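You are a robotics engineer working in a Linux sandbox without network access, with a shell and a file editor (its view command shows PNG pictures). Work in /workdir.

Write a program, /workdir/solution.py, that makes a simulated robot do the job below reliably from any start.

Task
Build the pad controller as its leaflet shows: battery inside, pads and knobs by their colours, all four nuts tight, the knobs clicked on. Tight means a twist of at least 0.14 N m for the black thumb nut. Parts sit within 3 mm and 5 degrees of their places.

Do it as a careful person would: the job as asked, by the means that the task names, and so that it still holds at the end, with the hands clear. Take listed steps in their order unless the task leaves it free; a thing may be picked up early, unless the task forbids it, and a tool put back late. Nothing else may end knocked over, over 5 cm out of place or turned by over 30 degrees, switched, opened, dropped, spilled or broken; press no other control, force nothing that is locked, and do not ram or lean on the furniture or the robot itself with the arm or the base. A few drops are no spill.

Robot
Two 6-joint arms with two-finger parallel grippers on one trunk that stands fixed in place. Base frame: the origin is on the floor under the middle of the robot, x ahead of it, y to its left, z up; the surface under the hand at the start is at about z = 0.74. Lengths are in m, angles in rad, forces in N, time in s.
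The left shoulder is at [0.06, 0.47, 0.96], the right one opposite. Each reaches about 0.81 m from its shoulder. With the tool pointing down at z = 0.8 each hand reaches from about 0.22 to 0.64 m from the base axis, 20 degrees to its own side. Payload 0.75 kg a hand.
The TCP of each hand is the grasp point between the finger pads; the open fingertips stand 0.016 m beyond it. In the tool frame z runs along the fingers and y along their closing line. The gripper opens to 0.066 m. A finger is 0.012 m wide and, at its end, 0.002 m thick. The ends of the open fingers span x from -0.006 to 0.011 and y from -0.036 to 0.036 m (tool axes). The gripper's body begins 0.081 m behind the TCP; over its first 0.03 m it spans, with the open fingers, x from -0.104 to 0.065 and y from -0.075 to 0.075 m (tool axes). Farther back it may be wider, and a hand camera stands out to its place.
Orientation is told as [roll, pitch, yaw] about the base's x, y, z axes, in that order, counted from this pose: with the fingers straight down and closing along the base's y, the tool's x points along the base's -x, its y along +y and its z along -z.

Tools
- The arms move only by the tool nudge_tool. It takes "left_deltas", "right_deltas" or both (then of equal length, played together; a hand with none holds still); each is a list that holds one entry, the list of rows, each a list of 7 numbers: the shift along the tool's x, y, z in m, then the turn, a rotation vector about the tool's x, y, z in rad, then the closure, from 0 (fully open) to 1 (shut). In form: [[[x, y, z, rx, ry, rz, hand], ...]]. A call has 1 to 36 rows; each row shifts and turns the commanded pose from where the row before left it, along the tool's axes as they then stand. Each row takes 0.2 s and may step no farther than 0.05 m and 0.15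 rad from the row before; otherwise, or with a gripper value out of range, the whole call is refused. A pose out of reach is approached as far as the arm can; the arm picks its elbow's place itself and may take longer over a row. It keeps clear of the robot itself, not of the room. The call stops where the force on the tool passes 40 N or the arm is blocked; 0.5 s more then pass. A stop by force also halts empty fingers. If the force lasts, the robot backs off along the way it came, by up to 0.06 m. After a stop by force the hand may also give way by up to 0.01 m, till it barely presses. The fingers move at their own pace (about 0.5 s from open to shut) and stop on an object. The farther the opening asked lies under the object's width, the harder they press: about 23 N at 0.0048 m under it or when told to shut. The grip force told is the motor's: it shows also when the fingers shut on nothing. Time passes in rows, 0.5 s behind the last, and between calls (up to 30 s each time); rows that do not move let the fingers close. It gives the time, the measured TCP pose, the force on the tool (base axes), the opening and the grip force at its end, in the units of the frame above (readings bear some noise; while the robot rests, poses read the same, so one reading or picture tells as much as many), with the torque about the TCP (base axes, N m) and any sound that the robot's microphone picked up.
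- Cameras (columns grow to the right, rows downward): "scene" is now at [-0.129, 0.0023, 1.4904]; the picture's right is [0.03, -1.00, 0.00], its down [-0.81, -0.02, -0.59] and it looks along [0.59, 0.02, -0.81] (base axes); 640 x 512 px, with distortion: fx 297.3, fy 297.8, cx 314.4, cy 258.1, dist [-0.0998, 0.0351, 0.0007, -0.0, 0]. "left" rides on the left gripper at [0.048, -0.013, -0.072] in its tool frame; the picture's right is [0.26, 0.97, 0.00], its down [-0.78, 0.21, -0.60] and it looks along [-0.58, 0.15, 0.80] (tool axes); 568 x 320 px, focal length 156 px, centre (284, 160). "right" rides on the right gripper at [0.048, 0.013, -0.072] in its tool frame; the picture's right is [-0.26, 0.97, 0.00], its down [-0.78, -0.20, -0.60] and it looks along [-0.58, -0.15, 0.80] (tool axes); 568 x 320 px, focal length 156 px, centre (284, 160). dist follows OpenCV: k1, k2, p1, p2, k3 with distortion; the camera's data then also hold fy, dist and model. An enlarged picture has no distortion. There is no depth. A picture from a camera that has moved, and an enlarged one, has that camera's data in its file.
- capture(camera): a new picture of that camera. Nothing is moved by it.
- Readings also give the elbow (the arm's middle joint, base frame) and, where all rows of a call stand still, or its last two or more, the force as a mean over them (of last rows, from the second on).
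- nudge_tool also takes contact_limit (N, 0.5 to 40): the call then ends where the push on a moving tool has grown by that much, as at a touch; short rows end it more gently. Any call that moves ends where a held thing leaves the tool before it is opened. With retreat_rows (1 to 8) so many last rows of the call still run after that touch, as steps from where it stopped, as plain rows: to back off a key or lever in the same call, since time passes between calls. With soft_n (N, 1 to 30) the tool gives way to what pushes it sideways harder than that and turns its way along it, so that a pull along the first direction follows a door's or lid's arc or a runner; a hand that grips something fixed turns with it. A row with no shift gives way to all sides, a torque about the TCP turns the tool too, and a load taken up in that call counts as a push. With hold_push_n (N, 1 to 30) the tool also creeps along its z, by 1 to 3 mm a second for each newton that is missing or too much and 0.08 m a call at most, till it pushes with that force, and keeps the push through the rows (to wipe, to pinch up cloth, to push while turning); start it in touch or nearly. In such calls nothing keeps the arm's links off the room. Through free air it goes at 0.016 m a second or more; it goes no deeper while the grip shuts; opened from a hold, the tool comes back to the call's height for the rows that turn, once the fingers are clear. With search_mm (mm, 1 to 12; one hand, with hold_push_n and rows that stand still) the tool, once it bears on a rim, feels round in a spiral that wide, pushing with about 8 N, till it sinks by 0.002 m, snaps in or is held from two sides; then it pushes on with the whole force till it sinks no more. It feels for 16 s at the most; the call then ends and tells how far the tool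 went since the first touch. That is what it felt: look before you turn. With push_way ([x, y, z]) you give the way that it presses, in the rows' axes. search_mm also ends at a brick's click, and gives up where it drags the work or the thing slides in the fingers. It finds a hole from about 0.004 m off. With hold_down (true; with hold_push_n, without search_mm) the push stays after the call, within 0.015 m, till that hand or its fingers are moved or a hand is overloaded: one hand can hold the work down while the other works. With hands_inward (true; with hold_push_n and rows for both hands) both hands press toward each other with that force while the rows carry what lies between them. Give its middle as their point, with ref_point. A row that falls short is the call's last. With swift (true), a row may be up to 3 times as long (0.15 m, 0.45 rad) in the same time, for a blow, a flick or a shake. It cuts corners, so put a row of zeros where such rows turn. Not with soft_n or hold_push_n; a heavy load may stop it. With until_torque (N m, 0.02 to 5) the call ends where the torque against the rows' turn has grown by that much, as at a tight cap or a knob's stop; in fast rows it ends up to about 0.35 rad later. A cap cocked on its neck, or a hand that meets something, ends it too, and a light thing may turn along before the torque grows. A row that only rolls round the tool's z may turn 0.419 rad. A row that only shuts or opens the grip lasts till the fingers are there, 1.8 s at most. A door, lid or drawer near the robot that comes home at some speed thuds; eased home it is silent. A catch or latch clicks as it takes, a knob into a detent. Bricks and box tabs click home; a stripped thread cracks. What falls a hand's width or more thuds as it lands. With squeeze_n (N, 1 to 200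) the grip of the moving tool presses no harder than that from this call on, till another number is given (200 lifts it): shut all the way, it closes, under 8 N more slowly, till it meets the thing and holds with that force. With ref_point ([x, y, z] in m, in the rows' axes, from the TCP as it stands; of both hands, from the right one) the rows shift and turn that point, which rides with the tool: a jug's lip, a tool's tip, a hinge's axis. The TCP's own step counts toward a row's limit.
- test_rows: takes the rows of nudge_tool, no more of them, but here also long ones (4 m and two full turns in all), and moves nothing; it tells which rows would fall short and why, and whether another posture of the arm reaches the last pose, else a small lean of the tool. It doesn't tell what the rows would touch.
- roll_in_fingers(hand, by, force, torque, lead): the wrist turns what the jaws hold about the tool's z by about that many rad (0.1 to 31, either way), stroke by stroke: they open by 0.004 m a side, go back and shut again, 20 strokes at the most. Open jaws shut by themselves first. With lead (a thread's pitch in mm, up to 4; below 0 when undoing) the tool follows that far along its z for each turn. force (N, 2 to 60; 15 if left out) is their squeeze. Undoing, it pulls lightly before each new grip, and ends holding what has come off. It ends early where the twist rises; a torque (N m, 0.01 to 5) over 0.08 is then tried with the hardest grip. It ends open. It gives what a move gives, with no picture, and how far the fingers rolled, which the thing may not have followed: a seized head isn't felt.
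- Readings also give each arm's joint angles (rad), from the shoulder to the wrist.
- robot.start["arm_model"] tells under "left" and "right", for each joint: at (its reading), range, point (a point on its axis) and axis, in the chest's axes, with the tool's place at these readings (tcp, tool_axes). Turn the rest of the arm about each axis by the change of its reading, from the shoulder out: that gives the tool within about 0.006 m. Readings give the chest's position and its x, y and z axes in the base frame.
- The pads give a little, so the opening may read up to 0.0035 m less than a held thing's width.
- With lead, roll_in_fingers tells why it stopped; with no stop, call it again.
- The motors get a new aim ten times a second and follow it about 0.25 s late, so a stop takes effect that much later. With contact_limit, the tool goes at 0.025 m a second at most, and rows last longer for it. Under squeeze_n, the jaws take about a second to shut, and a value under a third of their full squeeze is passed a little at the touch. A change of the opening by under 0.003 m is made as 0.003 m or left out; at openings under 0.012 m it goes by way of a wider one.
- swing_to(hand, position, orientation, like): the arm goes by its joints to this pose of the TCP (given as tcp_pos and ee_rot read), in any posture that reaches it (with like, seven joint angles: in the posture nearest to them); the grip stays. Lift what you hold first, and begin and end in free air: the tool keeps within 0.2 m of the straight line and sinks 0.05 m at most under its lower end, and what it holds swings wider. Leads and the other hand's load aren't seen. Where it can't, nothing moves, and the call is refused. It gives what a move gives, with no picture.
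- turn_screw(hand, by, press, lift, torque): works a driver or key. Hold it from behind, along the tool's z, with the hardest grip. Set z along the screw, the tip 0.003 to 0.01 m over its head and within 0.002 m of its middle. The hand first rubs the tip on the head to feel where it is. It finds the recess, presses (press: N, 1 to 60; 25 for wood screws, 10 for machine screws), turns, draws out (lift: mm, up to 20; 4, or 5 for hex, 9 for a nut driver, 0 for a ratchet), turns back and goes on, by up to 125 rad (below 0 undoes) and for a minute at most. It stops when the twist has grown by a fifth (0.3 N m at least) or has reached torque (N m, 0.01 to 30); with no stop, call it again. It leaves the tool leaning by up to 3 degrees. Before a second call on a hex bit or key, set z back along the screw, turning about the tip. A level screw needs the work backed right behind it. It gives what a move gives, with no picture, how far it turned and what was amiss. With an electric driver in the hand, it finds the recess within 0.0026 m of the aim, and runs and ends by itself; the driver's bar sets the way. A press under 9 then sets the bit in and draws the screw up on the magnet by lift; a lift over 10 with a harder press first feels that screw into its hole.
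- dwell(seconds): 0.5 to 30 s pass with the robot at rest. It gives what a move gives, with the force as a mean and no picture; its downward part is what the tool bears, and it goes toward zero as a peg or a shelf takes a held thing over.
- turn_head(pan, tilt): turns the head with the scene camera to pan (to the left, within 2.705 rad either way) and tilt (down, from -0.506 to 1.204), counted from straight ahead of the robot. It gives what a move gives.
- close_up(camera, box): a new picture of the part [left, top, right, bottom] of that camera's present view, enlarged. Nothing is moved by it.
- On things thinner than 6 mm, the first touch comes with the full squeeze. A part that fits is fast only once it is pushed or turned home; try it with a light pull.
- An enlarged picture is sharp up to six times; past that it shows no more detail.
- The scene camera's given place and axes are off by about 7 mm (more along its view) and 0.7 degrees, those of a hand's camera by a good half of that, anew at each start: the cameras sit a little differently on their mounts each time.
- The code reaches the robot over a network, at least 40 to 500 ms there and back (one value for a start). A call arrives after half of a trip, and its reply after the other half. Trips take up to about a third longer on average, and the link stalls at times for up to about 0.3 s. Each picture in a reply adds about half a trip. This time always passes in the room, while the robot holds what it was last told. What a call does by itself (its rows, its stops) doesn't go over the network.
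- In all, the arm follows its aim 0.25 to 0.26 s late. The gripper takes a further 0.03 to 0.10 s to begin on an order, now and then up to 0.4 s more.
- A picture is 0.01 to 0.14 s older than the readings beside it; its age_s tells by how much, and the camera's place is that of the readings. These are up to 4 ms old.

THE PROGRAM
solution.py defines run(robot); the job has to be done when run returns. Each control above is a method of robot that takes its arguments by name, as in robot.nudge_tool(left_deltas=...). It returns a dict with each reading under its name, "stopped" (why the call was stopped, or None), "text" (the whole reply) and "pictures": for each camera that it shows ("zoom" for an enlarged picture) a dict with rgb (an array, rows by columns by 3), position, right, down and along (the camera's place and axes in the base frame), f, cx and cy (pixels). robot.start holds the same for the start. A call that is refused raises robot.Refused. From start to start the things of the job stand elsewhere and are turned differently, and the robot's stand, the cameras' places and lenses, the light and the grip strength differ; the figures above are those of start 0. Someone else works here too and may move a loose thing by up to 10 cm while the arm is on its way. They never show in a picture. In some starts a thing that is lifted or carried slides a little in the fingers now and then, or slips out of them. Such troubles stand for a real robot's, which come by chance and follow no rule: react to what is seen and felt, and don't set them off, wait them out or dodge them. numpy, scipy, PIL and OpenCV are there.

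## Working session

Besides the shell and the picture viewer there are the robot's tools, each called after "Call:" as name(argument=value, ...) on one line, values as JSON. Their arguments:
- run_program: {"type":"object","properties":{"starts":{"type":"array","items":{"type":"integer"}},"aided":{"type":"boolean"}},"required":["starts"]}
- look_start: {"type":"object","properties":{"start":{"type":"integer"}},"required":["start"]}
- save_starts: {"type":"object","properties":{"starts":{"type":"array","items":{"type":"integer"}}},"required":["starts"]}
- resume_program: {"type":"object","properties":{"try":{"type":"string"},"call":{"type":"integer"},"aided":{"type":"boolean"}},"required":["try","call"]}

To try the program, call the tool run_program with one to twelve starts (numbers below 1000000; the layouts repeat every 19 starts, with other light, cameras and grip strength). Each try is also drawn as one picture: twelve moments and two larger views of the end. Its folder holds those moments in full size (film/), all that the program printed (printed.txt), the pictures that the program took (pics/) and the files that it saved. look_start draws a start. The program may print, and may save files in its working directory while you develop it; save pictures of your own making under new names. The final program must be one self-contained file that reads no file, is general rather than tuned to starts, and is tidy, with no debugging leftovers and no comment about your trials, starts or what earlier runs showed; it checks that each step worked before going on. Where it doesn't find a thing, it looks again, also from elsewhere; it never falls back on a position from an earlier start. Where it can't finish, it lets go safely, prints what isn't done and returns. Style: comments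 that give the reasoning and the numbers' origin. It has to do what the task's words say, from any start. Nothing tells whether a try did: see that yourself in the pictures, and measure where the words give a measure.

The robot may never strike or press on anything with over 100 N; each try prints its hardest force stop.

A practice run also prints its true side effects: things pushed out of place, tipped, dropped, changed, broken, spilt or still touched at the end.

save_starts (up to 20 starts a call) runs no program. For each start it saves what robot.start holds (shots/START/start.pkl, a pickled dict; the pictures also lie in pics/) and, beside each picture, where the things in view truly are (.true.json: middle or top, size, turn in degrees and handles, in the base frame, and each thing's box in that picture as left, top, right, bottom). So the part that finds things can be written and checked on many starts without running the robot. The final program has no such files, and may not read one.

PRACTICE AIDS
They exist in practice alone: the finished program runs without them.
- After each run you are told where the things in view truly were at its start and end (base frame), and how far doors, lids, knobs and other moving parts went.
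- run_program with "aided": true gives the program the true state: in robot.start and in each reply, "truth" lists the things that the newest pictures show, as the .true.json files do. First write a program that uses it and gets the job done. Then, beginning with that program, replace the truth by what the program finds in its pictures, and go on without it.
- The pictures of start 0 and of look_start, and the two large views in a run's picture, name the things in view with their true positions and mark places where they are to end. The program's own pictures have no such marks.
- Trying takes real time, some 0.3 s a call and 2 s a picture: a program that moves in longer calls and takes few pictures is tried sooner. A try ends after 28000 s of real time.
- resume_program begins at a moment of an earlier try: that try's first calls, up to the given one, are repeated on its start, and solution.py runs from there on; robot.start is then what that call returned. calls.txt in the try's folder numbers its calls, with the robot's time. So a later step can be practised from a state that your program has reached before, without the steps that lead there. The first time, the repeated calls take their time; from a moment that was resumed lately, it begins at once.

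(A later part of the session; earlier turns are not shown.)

```bash
cd /workdir; cat dev/src/75_planning.py dev/src/70_bench.py
```

```text
# ---------------------------------------------------------------------------------------------
# Planning. Pointing straight down, the hands don't reach the case where it stands, and they share
# only a small patch of the bench. So the case is first brought nearer, hands may lean, and a part
# that one hand can't take all the way is set down where the other can.
# ---------------------------------------------------------------------------------------------

UPRIGHT_REACH, LEANING_REACH = 0.578, 0.66  # from a shoulder, with the elbow still well bent
LEANS = np.array([0, 10, -10, 20, -20, 28, -28, 36, -36]) * DEG


class Grip:
    """A way to hold a part: the fingertips meet at `spot` (mm) and lean about their closing line."""

    def __init__(self, spot, yaw, lean, width, cost=0.0, centred=False):
        pinch = (TIP - [0, 0, 4 * MM]) * [not centred, 1, 1]
        self.tool = pose(rot_z(yaw * DEG) @ rot_y(lean) @ DOWNWARD, np.array(spot) * MM) @ pose(at=-pinch)
        self.tool[2, 3] += (4 * np.cos(lean) + 5 * abs(np.sin(lean)) - 4) * MM  # the tips' corners go no lower
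        self.lean, self.width = lean, width * MM
        self.cost = cost + (lean / (30 * DEG)) ** 2


def grips_of(kind):
    """Places as (spot, yaw, width, cost); the cost grows with the lever that the weight gets."""
    if kind is CASE:
        places = [((x, side * 70.6, 22), 0, 2.8, abs(x) / 60) for side in (-1, 1) for x in (-50, -25, 0, 25, 50)]
        places += [((side * 98.6, y, 22), 90, 2.8, 0.3 + abs(y) / 60) for side in (-1, 1) for y in (-25, 0, 25)]
    elif kind is BOARD:
        places = [((x, 45, 6.6), 0, 12.3, abs(x) / 30) for x in (-29, 0, 29)] + [((0, 45, 6.6), 90, 12.3, 1.5)]
    elif kind is PLATE:
        places = [((x, -20, 2), 0, 15, 0.2) for x in (-18, 18)] + [((x, 2, 2), 90, 7, abs(x) / 50) for x in (-36, 0, 36)]
    else:
        places = [((0, 0, {'battery': 10, 'pad': 9, 'nut': 9, 'knob': 7.5}[kind.name]), 0, kind.size[1] / MM, 0)]
    return [Grip(spot, yaw + more, lean, width, cost, centred=kind is NUT and lean == 0)
            for spot, yaw, width, cost in places for more in ((0, 180) if kind.turns == 1 else (0,)) for lean in LEANS]


def outline_points(outline, spacing):
    return np.vstack([np.linspace(a, b, 1 + int(norm(b - a) / spacing), endpoint=False)
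                      for a, b in zip(outline, np.roll(outline, -1, 0))])


def hand_points(gap, spacing=4 * MM):
    """Points all round the fingers, and round the gripper's body as the task gives it."""
    rings = [level(rectangle(0.169, 0.15, -0.0195), -0.078), level(rectangle(0.04, 0.07, 0.048), -0.066)]
    for corners in hand_shape(gap).solids:
        rings += [corners[4:] + share * (corners[:4] - corners[4:]) for share in (0, 0.05, 0.1, 0.16, 0.25, 0.4, 0.6)]
    return np.vstack([outline_points(ring, spacing) for ring in rings])


def depth_in(heights, tools, points):
    """How deep the deepest of the points is in the things on the bench, for each tool pose."""
    spots = points @ np.swapaxes(tools[..., :3, :3], -1, -2) + tools[..., None, :3, 3]
    return (heights[cells(spots)] - spots[..., 2]).max(-1)


class Move:
    """One hand takes a part, whose pose counts as `start`, and puts it at `goal`."""

    def __init__(self, cost, arm, grip, start, goal):
        self.cost, self.arm, self.grip, self.start, self.goal = cost, arm, grip, start, goal


class Planner:
    def __init__(self, bench, arms):
        self.bench, self.arms = bench, arms

    @staticmethod
    def strain(arm, kind, grips, at, heights=None, spare=0.0):
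        """The cost of holding a part at `at`, by (..., variant, grip); infinite where it can't be."""
        tools = (at[..., None, :, :] @ kind.variants)[..., None, :, :] @ np.array([grip.tool for grip in grips])
        room = np.minimum(arm.room(tools), arm.room(raised(tools, 0.045)) + 0.03)
        cost = np.where(room > 0, ramp(room, 0.3, 0) ** 2 + [grip.cost / 2 for grip in grips], np.inf)
        if kind is CASE:  # from some 0.93 of its full load on, the shoulder can't lift the case as well
            cost += 6 * ramp(arm.load(arm.joints_for(tools))[..., 1], 0.85, 0.94) ** 2
        if heights is not None:
            for k, grip in enumerate(grips):
                depth = depth_in(heights, tools[:, k], hand_points(grip.width + 2 * spare))
                cost[:, k] += np.where(depth > 0, 3 + depth / MM, 0)
            # The camera should be on the side where there is more of a large thing to see.
            cost -= 2 * dot(tools[..., :3, 0], at[:3, 3] - tools[..., :3, 3]) * kind.large
        return cost, tools

    def ends(self, arm, part, grips, goal, into_case):
        heights = self.bench.heights(part, 1.5 * MM)
        first, first_tools = self.strain(arm, part.kind, grips, part.at, heights, PICK_SPARE)
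        last, last_tools = self.strain(arm, part.kind, grips, goal, heights if into_case and part.kind is not PLATE else None,
                                       RELEASE_SPARE)
        if into_case:
            last += 0.5 - 5 * dot(last_tools[..., :3, 0], self.bench.case.at[:3, 3] - goal[:3, 3])
            if part.kind.round:  # nuts are turned and knobs pushed along the fingers
                last[:, [grip.lean != 0 for grip in grips]] = np.inf
        return first, last, arm.joints_for(first_tools)[..., 5], arm.joints_for(last_tools)[..., 5]

    def direct(self, part, goal, into_case):
        """The best way to take a part to its goal in one go, or None."""
        grips, moves = grips_of(part.kind), []
        for arm in self.arms:
            first, last, first_roll, last_roll = self.ends(arm, part, grips, goal, into_case)
            cost = first[:, None] + last + 0.05 * np.abs(first_roll[:, None] - last_roll)
            i, j, k = np.unravel_index(cost.argmin(), cost.shape)
            variants = part.kind.variants
            moves.append(Move(cost[i, j, k], arm, grips[k], part.at @ variants[i], goal @ variants[j]))
        best = min(moves, key=lambda move: move.cost)
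        return best if np.isfinite(best.cost) else None

    def free_poses(self, part, reserved):
        """Poses on the bench at which the part has room, and how much more room than it needs."""
        free = np.uint8(self.bench.ground & (self.bench.heights(part, 0) < TABLE + MM))
        for corners in reserved:
            paint(free, corners, 0)
        clearance = cv2.distanceTransform(free, cv2.DIST_L2, 3) * CELL
        step = 0.02 if part.kind.turns > 1 else 0.025
        yaws = np.arange(0, 360 / part.kind.turns, 30) * DEG
        poses = np.array([upright(x, y, TABLE, yaw) for x in np.arange(0.28, 0.62, step)
                          for y in np.arange(-0.4, 0.4, step) for yaw in yaws])
        spare = clearance[cells(footprints(poses, part.kind))].min(-1) - (0.008 if part.kind.large else 0.016)
        return poses[spare > 0], spare[spare > 0]

    def by_way_of(self, part, goal, into_case, reserved=()):
        """The best move to a free place from which one more move gets the part to its goal."""
        case = self.bench.case
        unseen = [] if part is case else [np.vstack([case.corners, case.corners + [0.04, 0, 0]])]
        poses, spare = self.free_poses(part, [*reserved, *unseen])
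        grips = grips_of(part.kind)
        there, onward = np.full((2, len(poses)), np.inf)
        for arm in self.arms:
            first, last = (cost.min(0) for cost in self.ends(arm, part, grips, goal, into_case)[:2])
            for k in np.flatnonzero(np.isfinite(np.minimum(first, last))):
                cost = self.strain(arm, part.kind, grips[k:k + 1], poses)[0].min((1, 2), initial=np.inf)
                there, onward = np.minimum(there, first[k] + cost), np.minimum(onward, cost + last[k])
        way = norm(poses[:, :3, 3] - part.at[:3, 3]) + norm(poses[:, :3, 3] - goal[:3, 3])
        cost = there + onward + way + 0.7 * ramp(spare, 0.02, 0)
        if not np.isfinite(cost).any():
            return None
        move = self.direct(part, poses[cost.argmin()], False)
        move.cost = cost.min()
        return move

    def next_move(self, part, goal, into_case):
        """The move to make now, and whether it ends at the goal."""
        direct = self.direct(part, goal, into_case)
        if direct and direct.cost < 3.5:
            return direct, True
        detour = self.by_way_of(part, goal, into_case)
        if not direct and not detour:
            raise Trouble(f'no hand can get the {part.kind} to its place')
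        if direct and (not detour or direct.cost < detour.cost + 1.5):
            return direct, True
        return detour, False

    def place_for_load(self, arm, part, held):
        """Where to put down a part that is in the hand: where it came from, or as near there as is free."""
        under = self.bench.heights(part, 3 * MM)[cells(footprints(part.origin[None], part.kind))]
        if arm.room(part.origin @ inverse(held)) > -0.1 and (part.kind.large or under.max() < TABLE + MM):
            return part.origin
        poses = self.free_poses(part, [])[0]
        poses = (poses[:, None] @ part.kind.variants).reshape(-1, 4, 4)
        poses = poses[arm.room(poses @ inverse(held)) > 0.1]
        return min(poses, key=lambda at: norm(twist_between(part.origin, at) * [1, 1, 1, 0, 0, 0.02]),
                   default=part.origin)

    def stretch(self, points):
        """How far points are from each shoulder, over the ground."""
        return np.array([norm((points - apply(arm.base(arm.errors.value), arm.shoulder))[..., :2]) for arm in self.arms])

    def in_the_way(self, case_poses, part):
        local = (part.middle - case_poses[..., None, :3, 3]) @ case_poses[..., :3, :3]
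        beyond = norm(np.maximum(np.abs(local[..., 0, :2]) - CASE.size[:2] / 2, 0))
        return beyond < norm(part.kind.size[:2]) / 2 + 0.014

    def awkwardness(self, poses, leeway=0.0):
        """For poses of the case, roughly how many hand-overs the rest of the job would take."""
        cost = np.zeros(len(poses))
        for slot in (slot for slot in self.bench.slots if not slot.done):
            spot = slot.at[:3, 3] + [0, 0.045 * (slot.kind is BOARD), 0]
            over = self.stretch(poses[:, :3, :3] @ spot + poses[:, :3, 3])
            over -= UPRIGHT_REACH if slot.kind.round else LEANING_REACH - 0.03 * slot.kind.large
            cost += np.where(over.min(0) > leeway, np.inf, 0.3 * ramp(over.min(0), -0.03, 0))
            places = [part.middle for part in self.bench.loose if part.kind.name == slot.kind.name]
            if places:
                nearer = self.stretch(np.mean(places, 0)).argmin()
                cost += (4 if slot.kind.large else 0.6) * ramp(over[nearer], -0.04, 0.01)
        return cost

    def working_place(self):
        """Where to put the case so that every step is in reach and little has to be cleared."""
        case = self.bench.case
        poses = np.array([upright(x, y, TABLE, yaw) for x in np.arange(0.32, 0.54, 0.01)
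                          for y in np.arange(-0.24, 0.2, 0.015) for yaw in np.arange(0, 360, 10) * DEG])
        cost = self.awkwardness(poses)
        poses, cost = poses[np.isfinite(cost)], cost[np.isfinite(cost)]
        clearance = cv2.distanceTransform(np.uint8(self.bench.ground), cv2.DIST_L2, 3) * CELL
        spare = clearance[cells(footprints(poses, CASE))].min(-1)
        cost += np.where(spare > 0.006, ramp(spare, 0.03, 0), np.inf)
        cost += sum(0.8 * self.in_the_way(poses, part) for part in self.bench.loose if not part.kind.large)
        cost += 0.6 * np.abs(wrap(np.arctan2(poses[:, 1, 0], poses[:, 0, 0]) - yaw_of(case.at)))
        cost += 3 * norm(poses[:, :3, 3] - case.at[:3, 3])
        for part, offset in [(case, pose())] + [(part, slot.at) for slot in self.bench.slots
                                                for part in self.bench.loose if part.kind is slot.kind and part.kind.large]:
            best = np.argsort(cost)[:600]
            poses, cost = poses[best], cost[best]
            grips, carry = grips_of(part.kind), np.full(len(poses), 6.0)
            for arm in self.arms:
                first = self.strain(arm, part.kind, grips, part.at)[0]
                carry = np.minimum(carry, (first + self.strain(arm, part.kind, grips, poses @ offset)[0]).min((1, 2)))
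            cost += carry
        if not np.isfinite(cost).any():
            raise Trouble('there is no room for the case within reach')
        return poses[cost.argmin()]


def footprints(poses, kind):
    grid = np.array([[x, y, 0] for x in np.linspace(-0.5, 0.5, 3 + 10 * kind.large)
                     for y in np.linspace(-0.5, 0.5, 3 + 6 * kind.large)]) * kind.size
    return grid @ np.swapaxes(poses[:, :3, :3], 1, 2) + poses[:, None, :3, 3]


PICK_SPARE, RELEASE_SPARE = 4.5 * MM, 2.2 * MM  # between each open finger and the part


# ---------------------------------------------------------------------------------------------
# What is where, as the head camera sees it. The head stays still, so its frame is the world's.
# ---------------------------------------------------------------------------------------------

class Slot:
    """A part's place in the case, with heights (mm) of its underside.

    It sits at `z`, first meets something at `entry` and is taken down by hand to `let_go`, or to
    no more than `enough` over that.
    """

    def __init__(self, kind, spot, z, entry, let_go, enough):
        self.kind, self.enough = kind, enough * MM
        self.entry, self.let_go = (entry - z) * MM, (let_go - z) * MM
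        self.at = pose(at=np.array([*spot, z]) * MM)
        self.filled = None  # the pose in the case of the part that was seen to sit here
        self.done = False  # a nut has also to be tight, and a knob to have clicked


def leaflet():
    """Pads slide down their domes alone. The plate drops the last bit: the pads leave the fingers no room."""
    return ([Slot(BATTERY, (0, 0), FLOOR_TOP, BAY_TOP, FLOOR_TOP, 1.3),
             Slot(BOARD, (0, 0), POST_TOP, STUD_TOP, POST_TOP, 3)]
            + [Slot(PADS[colour], spot, BOARD_TOP, BOARD_TOP + 6, BOARD_TOP, 3)
               for colour, spot in zip(PAD_COLOURS, SWITCHES)]
            + [Slot(PLATE, (0, 0), WALL_TOP, STUD_TOP, STUD_TOP - 6, 2.5)]
            + [Slot(NUT, spot, PLATE_TOP, STUD_TOP, STUD_TOP - 6, 2) for spot in STUDS]
            + [Slot(KNOBS[colour], spot, PLATE_TOP + 0.5, SHAFT_TOP, SHAFT_TOP - 7.5, 3.5)
               for colour, spot in zip(KNOB_COLOURS, SHAFTS)])


class Bench:
    def __init__(self, robot):
        robot.turn_head(pan=0, tilt=0.88)  # puts the kit in the middle of the picture
        self.head = Camera(robot, 'scene', robot.capture(camera='scene'))
        self.errors = Estimate(np.sqrt(np.diag(spread([6, 6, 12], 0.6))))
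        self.slots = leaflet()
        self.case, self.loose = None, []
        self.ground = self.clutter = np.zeros(PLAN_SIZE, bool)

    def eye(self, errors):
        return moved(self.head.start_pose, errors)

    def view(self, points, margin=0.0):
        return self.head.view(self.eye(self.errors.value), framed(points, margin))

    @property
    def parts(self):
        return [self.case, *self.loose]

    def fill(self, slot, at):
        """Note that a part sits at this pose in the case, or with None that it doesn't.

        The parts have some play, so the case goes by the edges of its topmost large part alone.
        """
        slot.filled = at
        layers = [(CASE, pose())] + [(other.kind, other.filled) for other in self.slots if other.filled is not None]
        top = [kind for kind, _ in layers if kind.large][-1]
        self.case.shape = Shape(top.shape.spacing)
        for kind, where in layers:
            self.case.shape.add(kind.shape, where, kind is top)

    def locate(self, plan, kind, shape, guess):
        """A large part's pose near a guess, from a close-up of it, or None."""
        tilt = 0.3 if kind is CASE else 6
        doubt = self.errors.doubt(self.eye, guess) + spread([3, 3, 0.5], [tilt, tilt, 3])
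        ray = np.append(unit(apply(inverse(guess), plan.eye)), np.zeros(3))
        doubt += np.outer(ray, ray) * (0.002 if kind is CASE else 0.02) ** 2
        view = self.view(apply(guess, kind.corners), 0.012)
        found = fit(view, shape, guess, doubt, budget=5000)
        guesses = [found.at]
        if kind is CASE:
            guesses = [plan.gold_end_first(found.at)] if self.slots[1].filled is None else guesses
        found = fit(view, shape, guesses[0], spread(1.5, 0.7))
        return found if found.support > 0.62 else None

    def find_large(self, plan, kind, known):
        """Look where the part was, then wherever the plan shows something like it."""
        shape, top, offset = kind.shape, kind, pose()
        if kind is CASE and known:
            shape = known.shape
            for slot in self.slots:
                if slot.kind.large and slot.filled is not None:
                    top, offset = slot.kind, slot.at
        height = TABLE + offset[2, 3] if kind is CASE else STAND_TOP
        elsewhere = (guess @ inverse(offset) for guess in plan.large_guesses(top, height))
        for guess in itertools.chain([known.at] if known else [], elsewhere):
            found = self.locate(plan, kind, shape, guess)
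            if found:
                return found
        return None

    def level_head(self, plan):
        """The case and the plate on its stand lie level at known heights: that sets the camera right."""
        for kind, z in ((CASE, TABLE), (PLATE, STAND_TOP)):
            found = self.find_large(plan, kind, None)
            if found:
                self.errors.learn(self.eye, upright(*found.at[:2, 3], z, yaw_of(found.at)), found,
                                  spread([100, 100, 0.3], [0.05, 0.05, 30]))
        for view in plan.views:
            view.at = self.eye(self.errors.value)
        return Plan(plan.views)

    def survey(self):
        plan = Plan([self.view(level(rectangle(0.64, 0.42, 0.52, y), TABLE)) for y in (0.36, -0.36, 0)])
        if self.case is None:
            plan = self.level_head(plan)
        found = self.find_large(plan, CASE, self.case)
        if not found:
            raise Trouble('the case is not to be seen')
        self.case = self.case or Part(CASE, found.at)
        self.case.at, self.case.lost = found.at, False
        wanted = [slot.kind for slot in self.slots if slot.filled is None]
        before, self.loose = {part.kind: part for part in self.loose}, []
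        for kind in (kind for kind in wanted if kind.large):
            found = self.find_large(plan, kind, before.get(kind))
            if found:
                self.loose.append(Part(kind, found.at))
        for part in plan.small_parts([kind for kind in wanted if not kind.large], self.parts):
            if part.kind in wanted:
                wanted.remove(part.kind)
                self.loose.append(part)
        self.map_ground(plan)

    def map_ground(self, plan):
        """Sort the bench into ground, which is free but for the kit's parts, and other people's things."""
        bare = plan.bare(self.parts)
        top = paint(np.zeros(PLAN_SIZE, np.uint8), PLAN_POINTS[bare], 1) > 0
        sheets = [part for part in self.loose if part.kind.large]
        standing = [part for part in self.parts if part not in sheets]
        ground = np.uint8(bare | plan.blot(standing, 7 * MM))
        self.ground = top & (cv2.morphologyEx(ground, cv2.MORPH_CLOSE, disc(5 * MM)) > 0)
        self.clutter = top & ~self.ground & ~plan.blot(sheets, 4 * MM)

    def heights(self, without, margin):
        """The plan of how high things reach, widened by a margin."""
        heights = np.float32(TABLE + 0.02 * self.clutter)  # stands and piano keys are no higher
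        solids = [apply(part.at, corners) for part in self.parts if part is not without
                  for corners in part.shape.solids]
        for corners in sorted(solids, key=lambda corners: corners[:, 2].max()):
            paint(heights, corners, corners[:, 2].max())
        return cv2.dilate(heights, disc(margin))
```

```bash
cd /workdir; cat dev/src/80_job.py | head -260
```

```text
# ---------------------------------------------------------------------------------------------
# The job.
# ---------------------------------------------------------------------------------------------

PECKS = np.vstack([[0, 0], circle(2.6)[[0, 12, 4, 16, 8, 20]], circle(5)[[0, 12, 6, 18, 3, 15, 9, 21]]]) * MM
TIGHT = 0.14  # N m, from the task
ROLL_FRICTION, SNUG = 0.045, 0.12  # the twist read on a free nut, and three times its scatter above that
PITCH = 1 * MM  # an M6 thread
STROKE = 5.6  # nearly all that the last joint can turn
NUT_GAP = 28 * MM
HOVER = 12 * MM


class Job:
    def __init__(self, robot):
        self.robot = robot
        self.arms = [Arm(robot, side) for side in SHOULDERS]
        self.bench = Bench(robot)
        self.planner = Planner(self.bench, self.arms)
        self.load = self.held = None  # a part in a hand, and its pose there

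    # Getting about

    @staticmethod
    def rest_of(arm):
        return pose(DOWNWARD, arm.shoulder + [0.3, 0, 0.04])  # outside the head's view of the kit

    def park(self, arms):
        for arm in arms:
            if norm(arm.tool[:3, 3] - self.rest_of(arm)[:3, 3]) > 0.04 or abs(arm.rolled) > 0.3:
                self.travel(arm, self.rest_of(arm))

    def travel(self, arm, goal):
        """Up, across and down, no higher than it takes to clear what lies between."""
        points = hand_points(max(arm.gap, (1 - arm.closure) * WIDEST), 0.012)
        if self.load:
            points = np.vstack([points, footprints(self.held[None], self.load.kind)[0]])
        start = arm.tool
        tools = np.array([start] + [arm.tool_at(q) for q in arm.line(start, goal, 0.06)])
        needed = tools[:, 2, 3] + depth_in(self.bench.heights(self.load, 0.009), tools, points)
        height = needed.max() + (0.011 if self.load and self.load.kind is not CASE else 0.022)
        first, last = (raised(end, max(0, height - end[2, 3])) for end in (start, goal))
        arm.move(first, first, last, last, goal, speed=0.14 if self.load else 0.19)

    def approach(self, arm, goal, gap):
        self.park(other for other in self.arms if other is not arm)
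        arm.open_to(gap)
        self.travel(arm, goal)

    # Looking

    def calibrate(self, arm):
        """Look at the own fingers, then at the nearest sheet with the wrist turned all ways."""
        for roll in (0, 0.8, 0.8, -2.4, -0.8):  # each roll gives another light and background
            arm.roll(roll)
            if arm.learn_fingers():
                break
        else:
            raise Trouble(f"the {arm.side} hand's camera didn't find its fingers")
        sheets = [part for part in self.bench.loose if part.kind.large] or [self.bench.case]
        part = min(sheets, key=lambda part: norm(part.middle - arm.shoulder))
        outward = unit((part.middle - arm.shoulder) * [1, 1, 0])
        facing, learnt = rot_z(np.arctan2(outward[1], outward[0])), 0
        for roll, lean, side in ((0, 10, 0), (1.2, 0, 15), (2.4, 20, -10), (0.3, 30, -10), (-1.2, 0, -15),
                                 (-2.4, 15, 10), (-0.3, -10, 10)):
            for more in range(0, 40, 4):
                turn = facing @ rot_y(-(lean + more / 2) * DEG) @ rot_x(side * DEG) @ rot_z(roll) @ DOWNWARD
                at = part.middle - turn @ [0.02, 0, 0.1 if learnt else 0.14] - outward * more * 2.5 * MM
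                if arm.room(pose(turn, at)) > 0.05:
                    break
            else:
                continue
            arm.open_to(WIDEST)
            self.travel(arm, pose(turn, at))
            learnt += arm.learn_joints(part.shape, part.at)
        self.park([arm])
        if learnt < 3:
            raise Trouble(f"the {arm.side} hand's camera didn't find the {part.kind}")

    def covers(self, arm, but=None):
        near = [part for part in self.bench.parts if part is not but and part is not self.load
                and norm(part.middle - arm.tool[:3, 3]) < 0.08 + part.kind.size[0]]
        carried = [(self.load.shape, arm.tool @ self.held, MM)] if self.load and but is not self.load else []
        return [arm.cover, *carried, *((part.shape, part.at, MM) for part in near)]

    def view_of(self, arm, kind, at):
        return arm.view(apply(arm.tool, WIDE_FRAME) if kind.large else framed(apply(at, kind.corners), 0.012))

    def sight(self, arm, part):
        """Measure with the hand's camera where a resting part is."""
        guess = part.at
        if abs(guess[2, 3] - TABLE) < 0.005 and tilt_of(guess) < 4 * DEG and part.kind not in (BOARD, PLATE):
            guess = upright(*guess[:2, 3], TABLE, yaw_of(guess))
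        noise = level_spread(guess, [3, 3, 0.5], [0.2, 0.2, 0 if part.kind.round else 1.5 if part.kind.large else 4])
        found = fit(self.view_of(arm, part.kind, guess), part.shape, guess, noise + arm.errors.doubt(arm.eye, guess),
                    self.covers(arm, part), 4000)
        part.lost = found.support < 0.58
        if part.lost:
            raise Trouble(f'the {part.kind} is not where it was')
        part.at = found.tempered

    def sight_load(self, arm):
        """Measure how the part sits in the fingers: as before, unless a slide explains the picture better."""
        kind, guess = self.load.kind, arm.tool @ self.held
        view, to_part, best = self.view_of(arm, kind, guess), adjoint(inverse(self.held) @ pose(at=TIP)), Fit(guess)
        for doubt in (spread([0.8, 0.2, 0.3], [0.4, 0.5, 0.5]), spread([2, 0.3, 2], [1.5, 4, 1.5]),
                      spread([4, 0.5, 4], [4, 12, 4])):
            found = fit(view, self.load.shape, guess, to_part @ doubt @ to_part.T, [arm.cover], 6000)
            if found.support > best.support + 0.08:
                best = found
            if best.support > 0.88:
                break
        if best.support < 0.58:
            raise Trouble(f'the {kind} is not in the fingers as it should be')
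        self.load.at = best.tempered
        self.held = inverse(arm.tool) @ best.tempered

    def check_unmoved(self, arm, part):
        """A sheet in the hand leaves too little in sight to measure the case, but enough to miss it."""
        found = fit(self.view_of(arm, part.kind, part.at), part.shape, part.at, spread(1.5, 0.4), self.covers(arm, part))
        part.lost = found.length > 0.15 and found.support < 0.3
        if part.lost:
            raise Trouble(f'the {part.kind} has been moved')

    def is_seated(self, arm, part, home):
        """Look whether a part sits at `home`. If it sits askew, note how."""
        kind = part.kind
        view, covers = self.view_of(arm, kind, home), self.covers(arm, part)[:1 if kind.large else None]
        doubts = ((spread([2, 2, 1], [0.4, 0.4, 1.5]), spread([3, 3, 6], [3, 3, 2])) if kind.large else
                  (spread([0.6, 0.6, 0.3], [0.3, 0.3, 1.5]), spread(3, [6, 6, 6 * (not kind.round)])))
        found = fit(view, kind.shape, home, doubts[0], covers, 4000)
        if found.support < 0.88:
            askew = fit(view, kind.shape, raised(home, 0.004), doubts[1], covers, 8000)
            found = askew if askew.support > found.support + 0.1 else found
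        if found.support < 0.6:
            raise Trouble(f'the {kind} is not at its place')
        part.at = found.tempered
        miss = apply(inverse(home) @ part.at, kind.corners) - kind.corners
        return miss[:, 2].max() < 2.5 * MM and (kind.large or norm(miss[:4, :2].mean(0)) < 2.5 * MM)

    # Taking and putting

    @staticmethod
    def grip(arm, part, width):
        arm.fingers_to(0)
        if not -4 * MM < arm.gap - width < 3 * MM or arm.gap < MM:
            raise Trouble(f'the fingers closed to {arm.gap / MM:.0f} mm on the {part.kind}')

    def pick(self, part, move):
        arm, grip = move.arm, move.grip
        part.at = move.start
        self.approach(arm, raised(part.at @ grip.tool, 0.04), WIDEST if part.kind.large else grip.width + 0.02)
        self.sight(arm, part)
        goal = part.at @ grip.tool
        arm.open_to(max(0.013, grip.width + 2 * PICK_SPARE))
        arm.settle(raised(goal, 0.022 if part.kind is CASE else 0.016), 1.8 * MM)
        arm.settle(raised(goal, 0.004), 1.2 * MM)
        arm.move(goal, learn=0)
        self.grip(arm, part, grip.width)
        self.load, self.held = part, inverse(arm.tool) @ part.at
        if part.at[2, 3] < STAND_TOP + 7 * MM:  # not in the case
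            part.origin = part.at
        self.held[1, 3] -= apply(self.held @ grip.tool, TIP)[1]  # the fingers centre it
        for lift in (0.02, 0.028) if part.kind.large else (0.02,):  # a weight takes two goes, as the arm sags
            arm.move(raised(goal, lift), speed=0.06)
        self.sight_load(arm)

    @staticmethod
    def lower(arm, goal):
        """Feel down to just under the goal, or till the tool lags; tells how far over the goal it is."""
        height = arm.tool_at(arm.aim)[2, 3] - goal[2, 3]
        while True:
            height = max(height - 2.5 * MM, -2 * MM)
            arm.move(raised(goal, height), learn=0)
            over = arm.tool[2, 3] - goal[2, 3]
            if over - height > 3 * MM or height <= -2 * MM:
                return over

    def seat(self, arm, goal, enough):
        """Lower the part; where it bears on a rim, peck round about till it sinks in."""
        over = self.lower(arm, goal)
        for spot in PECKS:
            if over < enough:
                break
            beside = pose(at=goal[:3, :2] @ spot * [1, 1, 0]) @ goal
            here = arm.tool_at(arm.aim)
            here[2, 3] = goal[2, 3] + over + 2.5 * MM
            arm.move(here, here, *(raised(beside, over + more * MM) for more in (2.5, 0, -3)), learn=0)
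            before, over = over, arm.tool[2, 3] - goal[2, 3]
            if before - over > 1.3 * MM:
                over = self.lower(arm, beside)
        return over

    def release(self, arm, spare=RELEASE_SPARE):
        """Stop pressing, open a little and go straight up."""
        if self.load:
            self.load.at, self.load = arm.tool @ self.held, None
        arm.relax()
        arm.fingers_to(max(0.013, arm.gap + 2 * spare + 2 * MM))
        self.withdraw(arm)

    @staticmethod
    def withdraw(arm):
        arm.move(raised(arm.tool, 0.02), raised(arm.tool, 0.04), speed=0.06)
        arm.fingers_to(WIDEST)

    def tool_for(self, arm, at):
        goal = at @ inverse(self.held)
        if arm.room(goal) < -0.13:
            raise Trouble(f'the {self.load.kind} sits so in the fingers that its place is out of reach')
        return goal

    def set_down(self, arm, at):
        part = self.load
        self.travel(arm, raised(self.tool_for(arm, at), 0.012))
        with contextlib.suppress(Trouble):  # however it sits in the fingers, it can be put down by feel
            self.sight_load(arm)
        goal = self.tool_for(arm, at)
        arm.settle(raised(goal, 0.004), 2 * MM)
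        self.lower(arm, goal)
        self.release(arm, PICK_SPARE)
        part.at = at
        self.sight(arm, part)

    def mount(self, arm, slot, at):
        """`at` is the slot's pose in the case, in the variant that suits the grip."""
        case, kind, part = self.bench.case, slot.kind, self.load
        self.travel(arm, raised(self.tool_for(arm, case.at @ at), slot.entry + HOVER))
        (self.check_unmoved if kind.large else self.sight)(arm, case)
        self.sight_load(arm)
        goal = self.tool_for(arm, case.at @ at)
        arm.settle(raised(goal, slot.entry + 0.003), 0.9 * MM, apply(self.held, kind.corners[:4]), least=3)
        over = self.seat(arm, raised(goal, slot.let_go), slot.enough)
        if over > (slot.entry - slot.let_go + slot.enough) / 2:
            raise Trouble(f"the {kind} doesn't go in")
        self.release(arm)
        if not kind.large:
            self.sight(arm, case)
        if self.is_seated(arm, part, raised(case.at @ at, slot.let_go * kind.round)):
            self.bench.loose.remove(part)
            self.bench.fill(slot, at)
            if kind.large:
                case.at = part.at @ inverse(at)

    # Nuts and knobs

    @staticmethod
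    def above(arm, part, height, roll, offset=0.0):
        """The upright tool at a given roll, with its fingertips `height` over a round part's underside.

        The part is on the roll axis, or by `offset` nearer the middle of the fingers.
        """
        q = arm.joints_for(pose(DOWNWARD, part.at[:3, 3] + (height + TIP[2]) * UP))
        q[5] = arm.sign * roll
        return arm.tool_at(q) @ pose(at=(-offset, 0, 0))

    def reach_for(self, part):
        """Bring the nearest hand that can stand upright over a round part there."""
```

```bash
cd /workdir; cat dev/src/80_job.py | tail -n +261
```

```text
        able = [arm for arm in self.arms if arm.room(self.above(arm, part, 0.02, 0)) > -0.13]
        if not able:
            raise Trouble(f'the {part.kind} is out of reach')
        arm = min(able, key=lambda arm: norm(arm.tool[:3, 3] - part.middle))
        if norm(arm.tool[:3, 3] - part.middle) > 0.07:
            self.approach(arm, self.above(arm, part, 0.04, 0), WIDEST)
        return arm

    def gauge(self, arm, slot, part):
        """Look how high a nut or knob on its pin still is over its seat."""
        self.sight(arm, self.bench.case)
        home = self.bench.case.at @ slot.at
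        guess = raised(home, np.clip(part.at[2, 3] - home[2, 3], 0, slot.entry))
        found = fit(self.view_of(arm, part.kind, guess), part.shape, guess, spread([0.5, 0.5, 3], [1, 1, 0]),
                    [arm.cover], 4000)
        if found.support < 0.6:
            self.bench.fill(slot, None)
            raise Trouble(f'the {part.kind} has come off')
        part.at = found.tempered
        return part.at[2, 3] - home[2, 3]

    def run_down(self, arm, slot, nut):
        """Turn the nut stroke by stroke until it is felt to bear on the plate.

        Fingers that slip round a seated nut roll it out of their grip, so its last millimetre goes
        in short steps, with a look at the twist after each.
        """
        for _ in range(12):
            arm.roll(-STROKE / 2 - arm.rolled)
            height = self.gauge(arm, slot, nut)
            depth = max(4 * MM, (PAD_TOP + 2.5 - PLATE_TOP) * MM - height)  # the fingers sweep over a pad
            goal = self.above(arm, nut, depth, -STROKE / 2)
            arm.open_to(NUT_GAP)
            if arm.tool[2, 3] > goal[2, 3] + 0.015:
                arm.settle(raised(goal, 0.014), 1.5 * MM)
            arm.settle(goal, 0.9 * MM)
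            self.grip(arm, nut, NUT.size[0])
            arm.move(raised(arm.tool_at(arm.aim), -PITCH), learn=0)
            arm.roll(np.clip((height - 1.2 * MM) / PITCH * 2 * np.pi, 0.25, STROKE))
            while arm.torque[2] < SNUG and arm.rolled < STROKE / 2 - 0.2:
                arm.roll(0.28)
            snug = arm.torque[2] >= SNUG
            arm.relax()
            arm.fingers_to(NUT_GAP)
            if snug:
                return
        raise Trouble("the nut doesn't run down")

    def nip(self, arm, slot, nut):
        """Take the nut in the fingers' middle, twist till they slip, and tell the twist that it bore."""
        arm.roll(min(0, STROKE / 2 - 0.7 - arm.rolled))
        if self.gauge(arm, slot, nut) > 2 * MM:
            return 0.0
        arm.settle(self.above(arm, nut, 5 * MM, arm.rolled, 3 * MM), 0.9 * MM)
        self.grip(arm, nut, NUT.size[0])
        twists = []
        # 0.6 rad takes the fingers over a rib of the knurl, where they hold best.
        while len(twists) < 6 and max(twists, default=0) < 2.2 * TIGHT:
            arm.roll(0.1)
            twists.append(arm.torque[2] - ROLL_FRICTION)
        arm.relax()
        arm.fingers_to(NUT_GAP)
        return np.mean(sorted(twists)[-2:])

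    def tighten(self, slot):
        nut = Part(NUT, raised(self.bench.case.at @ slot.at, slot.let_go / 2))
        arm = self.reach_for(nut)
        twist = 0.0
        # A reading is good to 0.025 N m; a weak grip that can't show a wide margin gets several goes.
        for margin in (0.05, 0.045, 0.035, 0.025, 0.015):
            if twist < SNUG - ROLL_FRICTION:
                self.run_down(arm, slot, nut)
            twist = self.nip(arm, slot, nut)
            if twist > TIGHT + margin:
                return self.withdraw(arm)
        raise Trouble(f'the nut bore only {twist:.2f} N m')

    def click(self, slot):
        """Press the knob home with shut fingers: it may take 25 N, and a grip slides at 19."""
        knob = Part(slot.kind, raised(self.bench.case.at @ slot.at, slot.let_go / 2))
        arm = self.reach_for(knob)
        self.gauge(arm, slot, knob)
        top = self.above(arm, knob, knob.kind.size[2], arm.rolled, TIP[0])
        arm.fingers_to(0)
        arm.settle(raised(top, 0.005), 1.2 * MM, least=2)
        snaps = arm.snaps
        if self.lower(arm, raised(top, -0.008)) < MM:
            raise Trouble(f'the fingers missed the {knob.kind}')
        for force in (10, 16, 21, 25, 29, 33, 37):
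            if arm.snaps == snaps and norm(arm.force) < 34:  # the robot stops at 40 N
                arm.push(force)
        arm.relax()
        self.withdraw(arm)
        if arm.snaps == snaps and not self.holds_fast(arm, slot, knob):
            raise Trouble(f"the {knob.kind} didn't click")

    def holds_fast(self, arm, slot, knob):
        """Try a knob with a light pull: one that has clicked takes the case along."""
        goal = self.above(arm, knob, 8 * MM, arm.rolled, TIP[0])
        arm.open_to(knob.kind.size[0] + 6 * MM)
        arm.settle(raised(goal, 0.013), 1.2 * MM)
        arm.settle(goal, 1.2 * MM)
        self.grip(arm, knob, knob.kind.size[0])
        before = self.gauge(arm, slot, knob)
        arm.move(raised(goal, 0.005), learn=0)
        after = self.gauge(arm, slot, knob)
        arm.move(goal, learn=0)
        self.release(arm)
        return after - before < MM

    # The steps

    def bring(self, part, goal, slot=None):
        for _ in range(4):
            move, last = self.planner.next_move(part, goal, slot is not None)
            in_case = inverse(self.bench.case.at) @ move.goal
            if last and slot and part.kind.large:  # measure the case before the sheet hides it
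                self.approach(move.arm, raised(move.goal @ move.grip.tool, slot.entry + 2 * HOVER), WIDEST)
                self.sight(move.arm, self.bench.case)
            self.pick(part, move)
            if last and slot:
                self.mount(move.arm, slot, in_case)
            else:
                self.set_down(move.arm, move.goal)
            if last and (not slot or slot.filled is not None):
                return
        raise Trouble(f'the {part.kind} gets no nearer to its place')

    def look_round(self):
        self.park(self.arms)
        self.bench.survey()

    def bring_case_near(self):
        bench, planner = self.bench, self.planner
        place = planner.working_place()
        lane = np.vstack([framed(apply(at, CASE.corners), 0.012) for at in (place, bench.case.at)])
        for part in list(bench.loose):
            if not part.kind.large and planner.in_the_way(place, part):
                slot = next(slot for slot in bench.slots if slot.kind is part.kind)
                move = planner.by_way_of(part, place @ slot.at, False, [lane])
                if not move:
                    raise Trouble(f'there is no room to put the {part.kind} aside')
                self.pick(part, move)
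                self.set_down(move.arm, move.goal)
        self.bring(bench.case, place)
        self.look_round()

    def part_for(self, slot):
        """Pair places and parts of one kind from right to left, so that few have to change hands."""
        def across(other):
            return (self.bench.case.at @ other.at)[1, 3]
        parts = sorted((part for part in self.bench.loose if part.kind is slot.kind), key=lambda part: part.at[1, 3])
        if not parts:
            raise Trouble(f'no {slot.kind} is to be seen')
        rank = sum(across(other) < across(slot) for other in self.bench.slots
                   if other.kind is slot.kind and other.filled is None)
        return parts[min(rank, len(parts) - 1)]

    def step(self, slot):
        if not np.isfinite(self.planner.awkwardness(self.bench.case.at[None], 0.012)[0]):
            self.bring_case_near()
        snaps = [arm.snaps for arm in self.arms]
        if slot.filled is None:
            self.bring(self.part_for(slot), self.bench.case.at @ slot.at, slot)
        if slot.kind is NUT:
            self.tighten(slot)
        elif slot.kind.round and snaps == [arm.snaps for arm in self.arms]:  # some click as they are put on
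            self.click(slot)
        slot.done = True
        if slot.kind.large:
            self.look_round()

    def let_go(self):
        """Get both hands clear, with whatever they carry put down, and look round."""
        for arm in self.arms:
            gripping = arm.closure == 1 and arm.gap > MM
            if arm.closure == 1 and not gripping:
                self.load = None
            if gripping and self.load:
                arm.move(raised(arm.tool, 0.03), speed=0.06)
                if self.bench.case.lost:
                    self.look_round()
                self.set_down(arm, self.planner.place_for_load(arm, self.load, self.held))
            elif gripping:
                self.release(arm)
            elif arm.tool[2, 3] < TABLE + 0.1:
                self.withdraw(arm)
        self.look_round()

    def persist(self, action, *arguments):
        """Do something; after trouble, let go, look again and retry. Tells whether it got done."""
        for attempt in range(7):
            try:
                if attempt:
                    self.let_go()
                action(*arguments)
                return True
            except (Trouble, self.robot.Refused) as trouble:
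                print(f'Trouble: {trouble}.')
        return False

    def begin(self):
        for arm in self.arms:
            arm.move(self.rest_of(arm))
        self.bench.survey()

    def prepare(self):
        return self.persist(self.begin) and all(self.persist(self.calibrate, arm) for arm in self.arms)

    def build(self):
        return all(slot.done or self.persist(self.step, slot) for slot in self.bench.slots)


def run(robot):
    job = Job(robot)
    built = job.prepare() and job.build()
    job.persist(job.let_go)
    if built:
        print('The pad controller is built.')
    else:
        print('Not done:', ', '.join(str(slot.kind) for slot in job.bench.slots if not slot.done))
```

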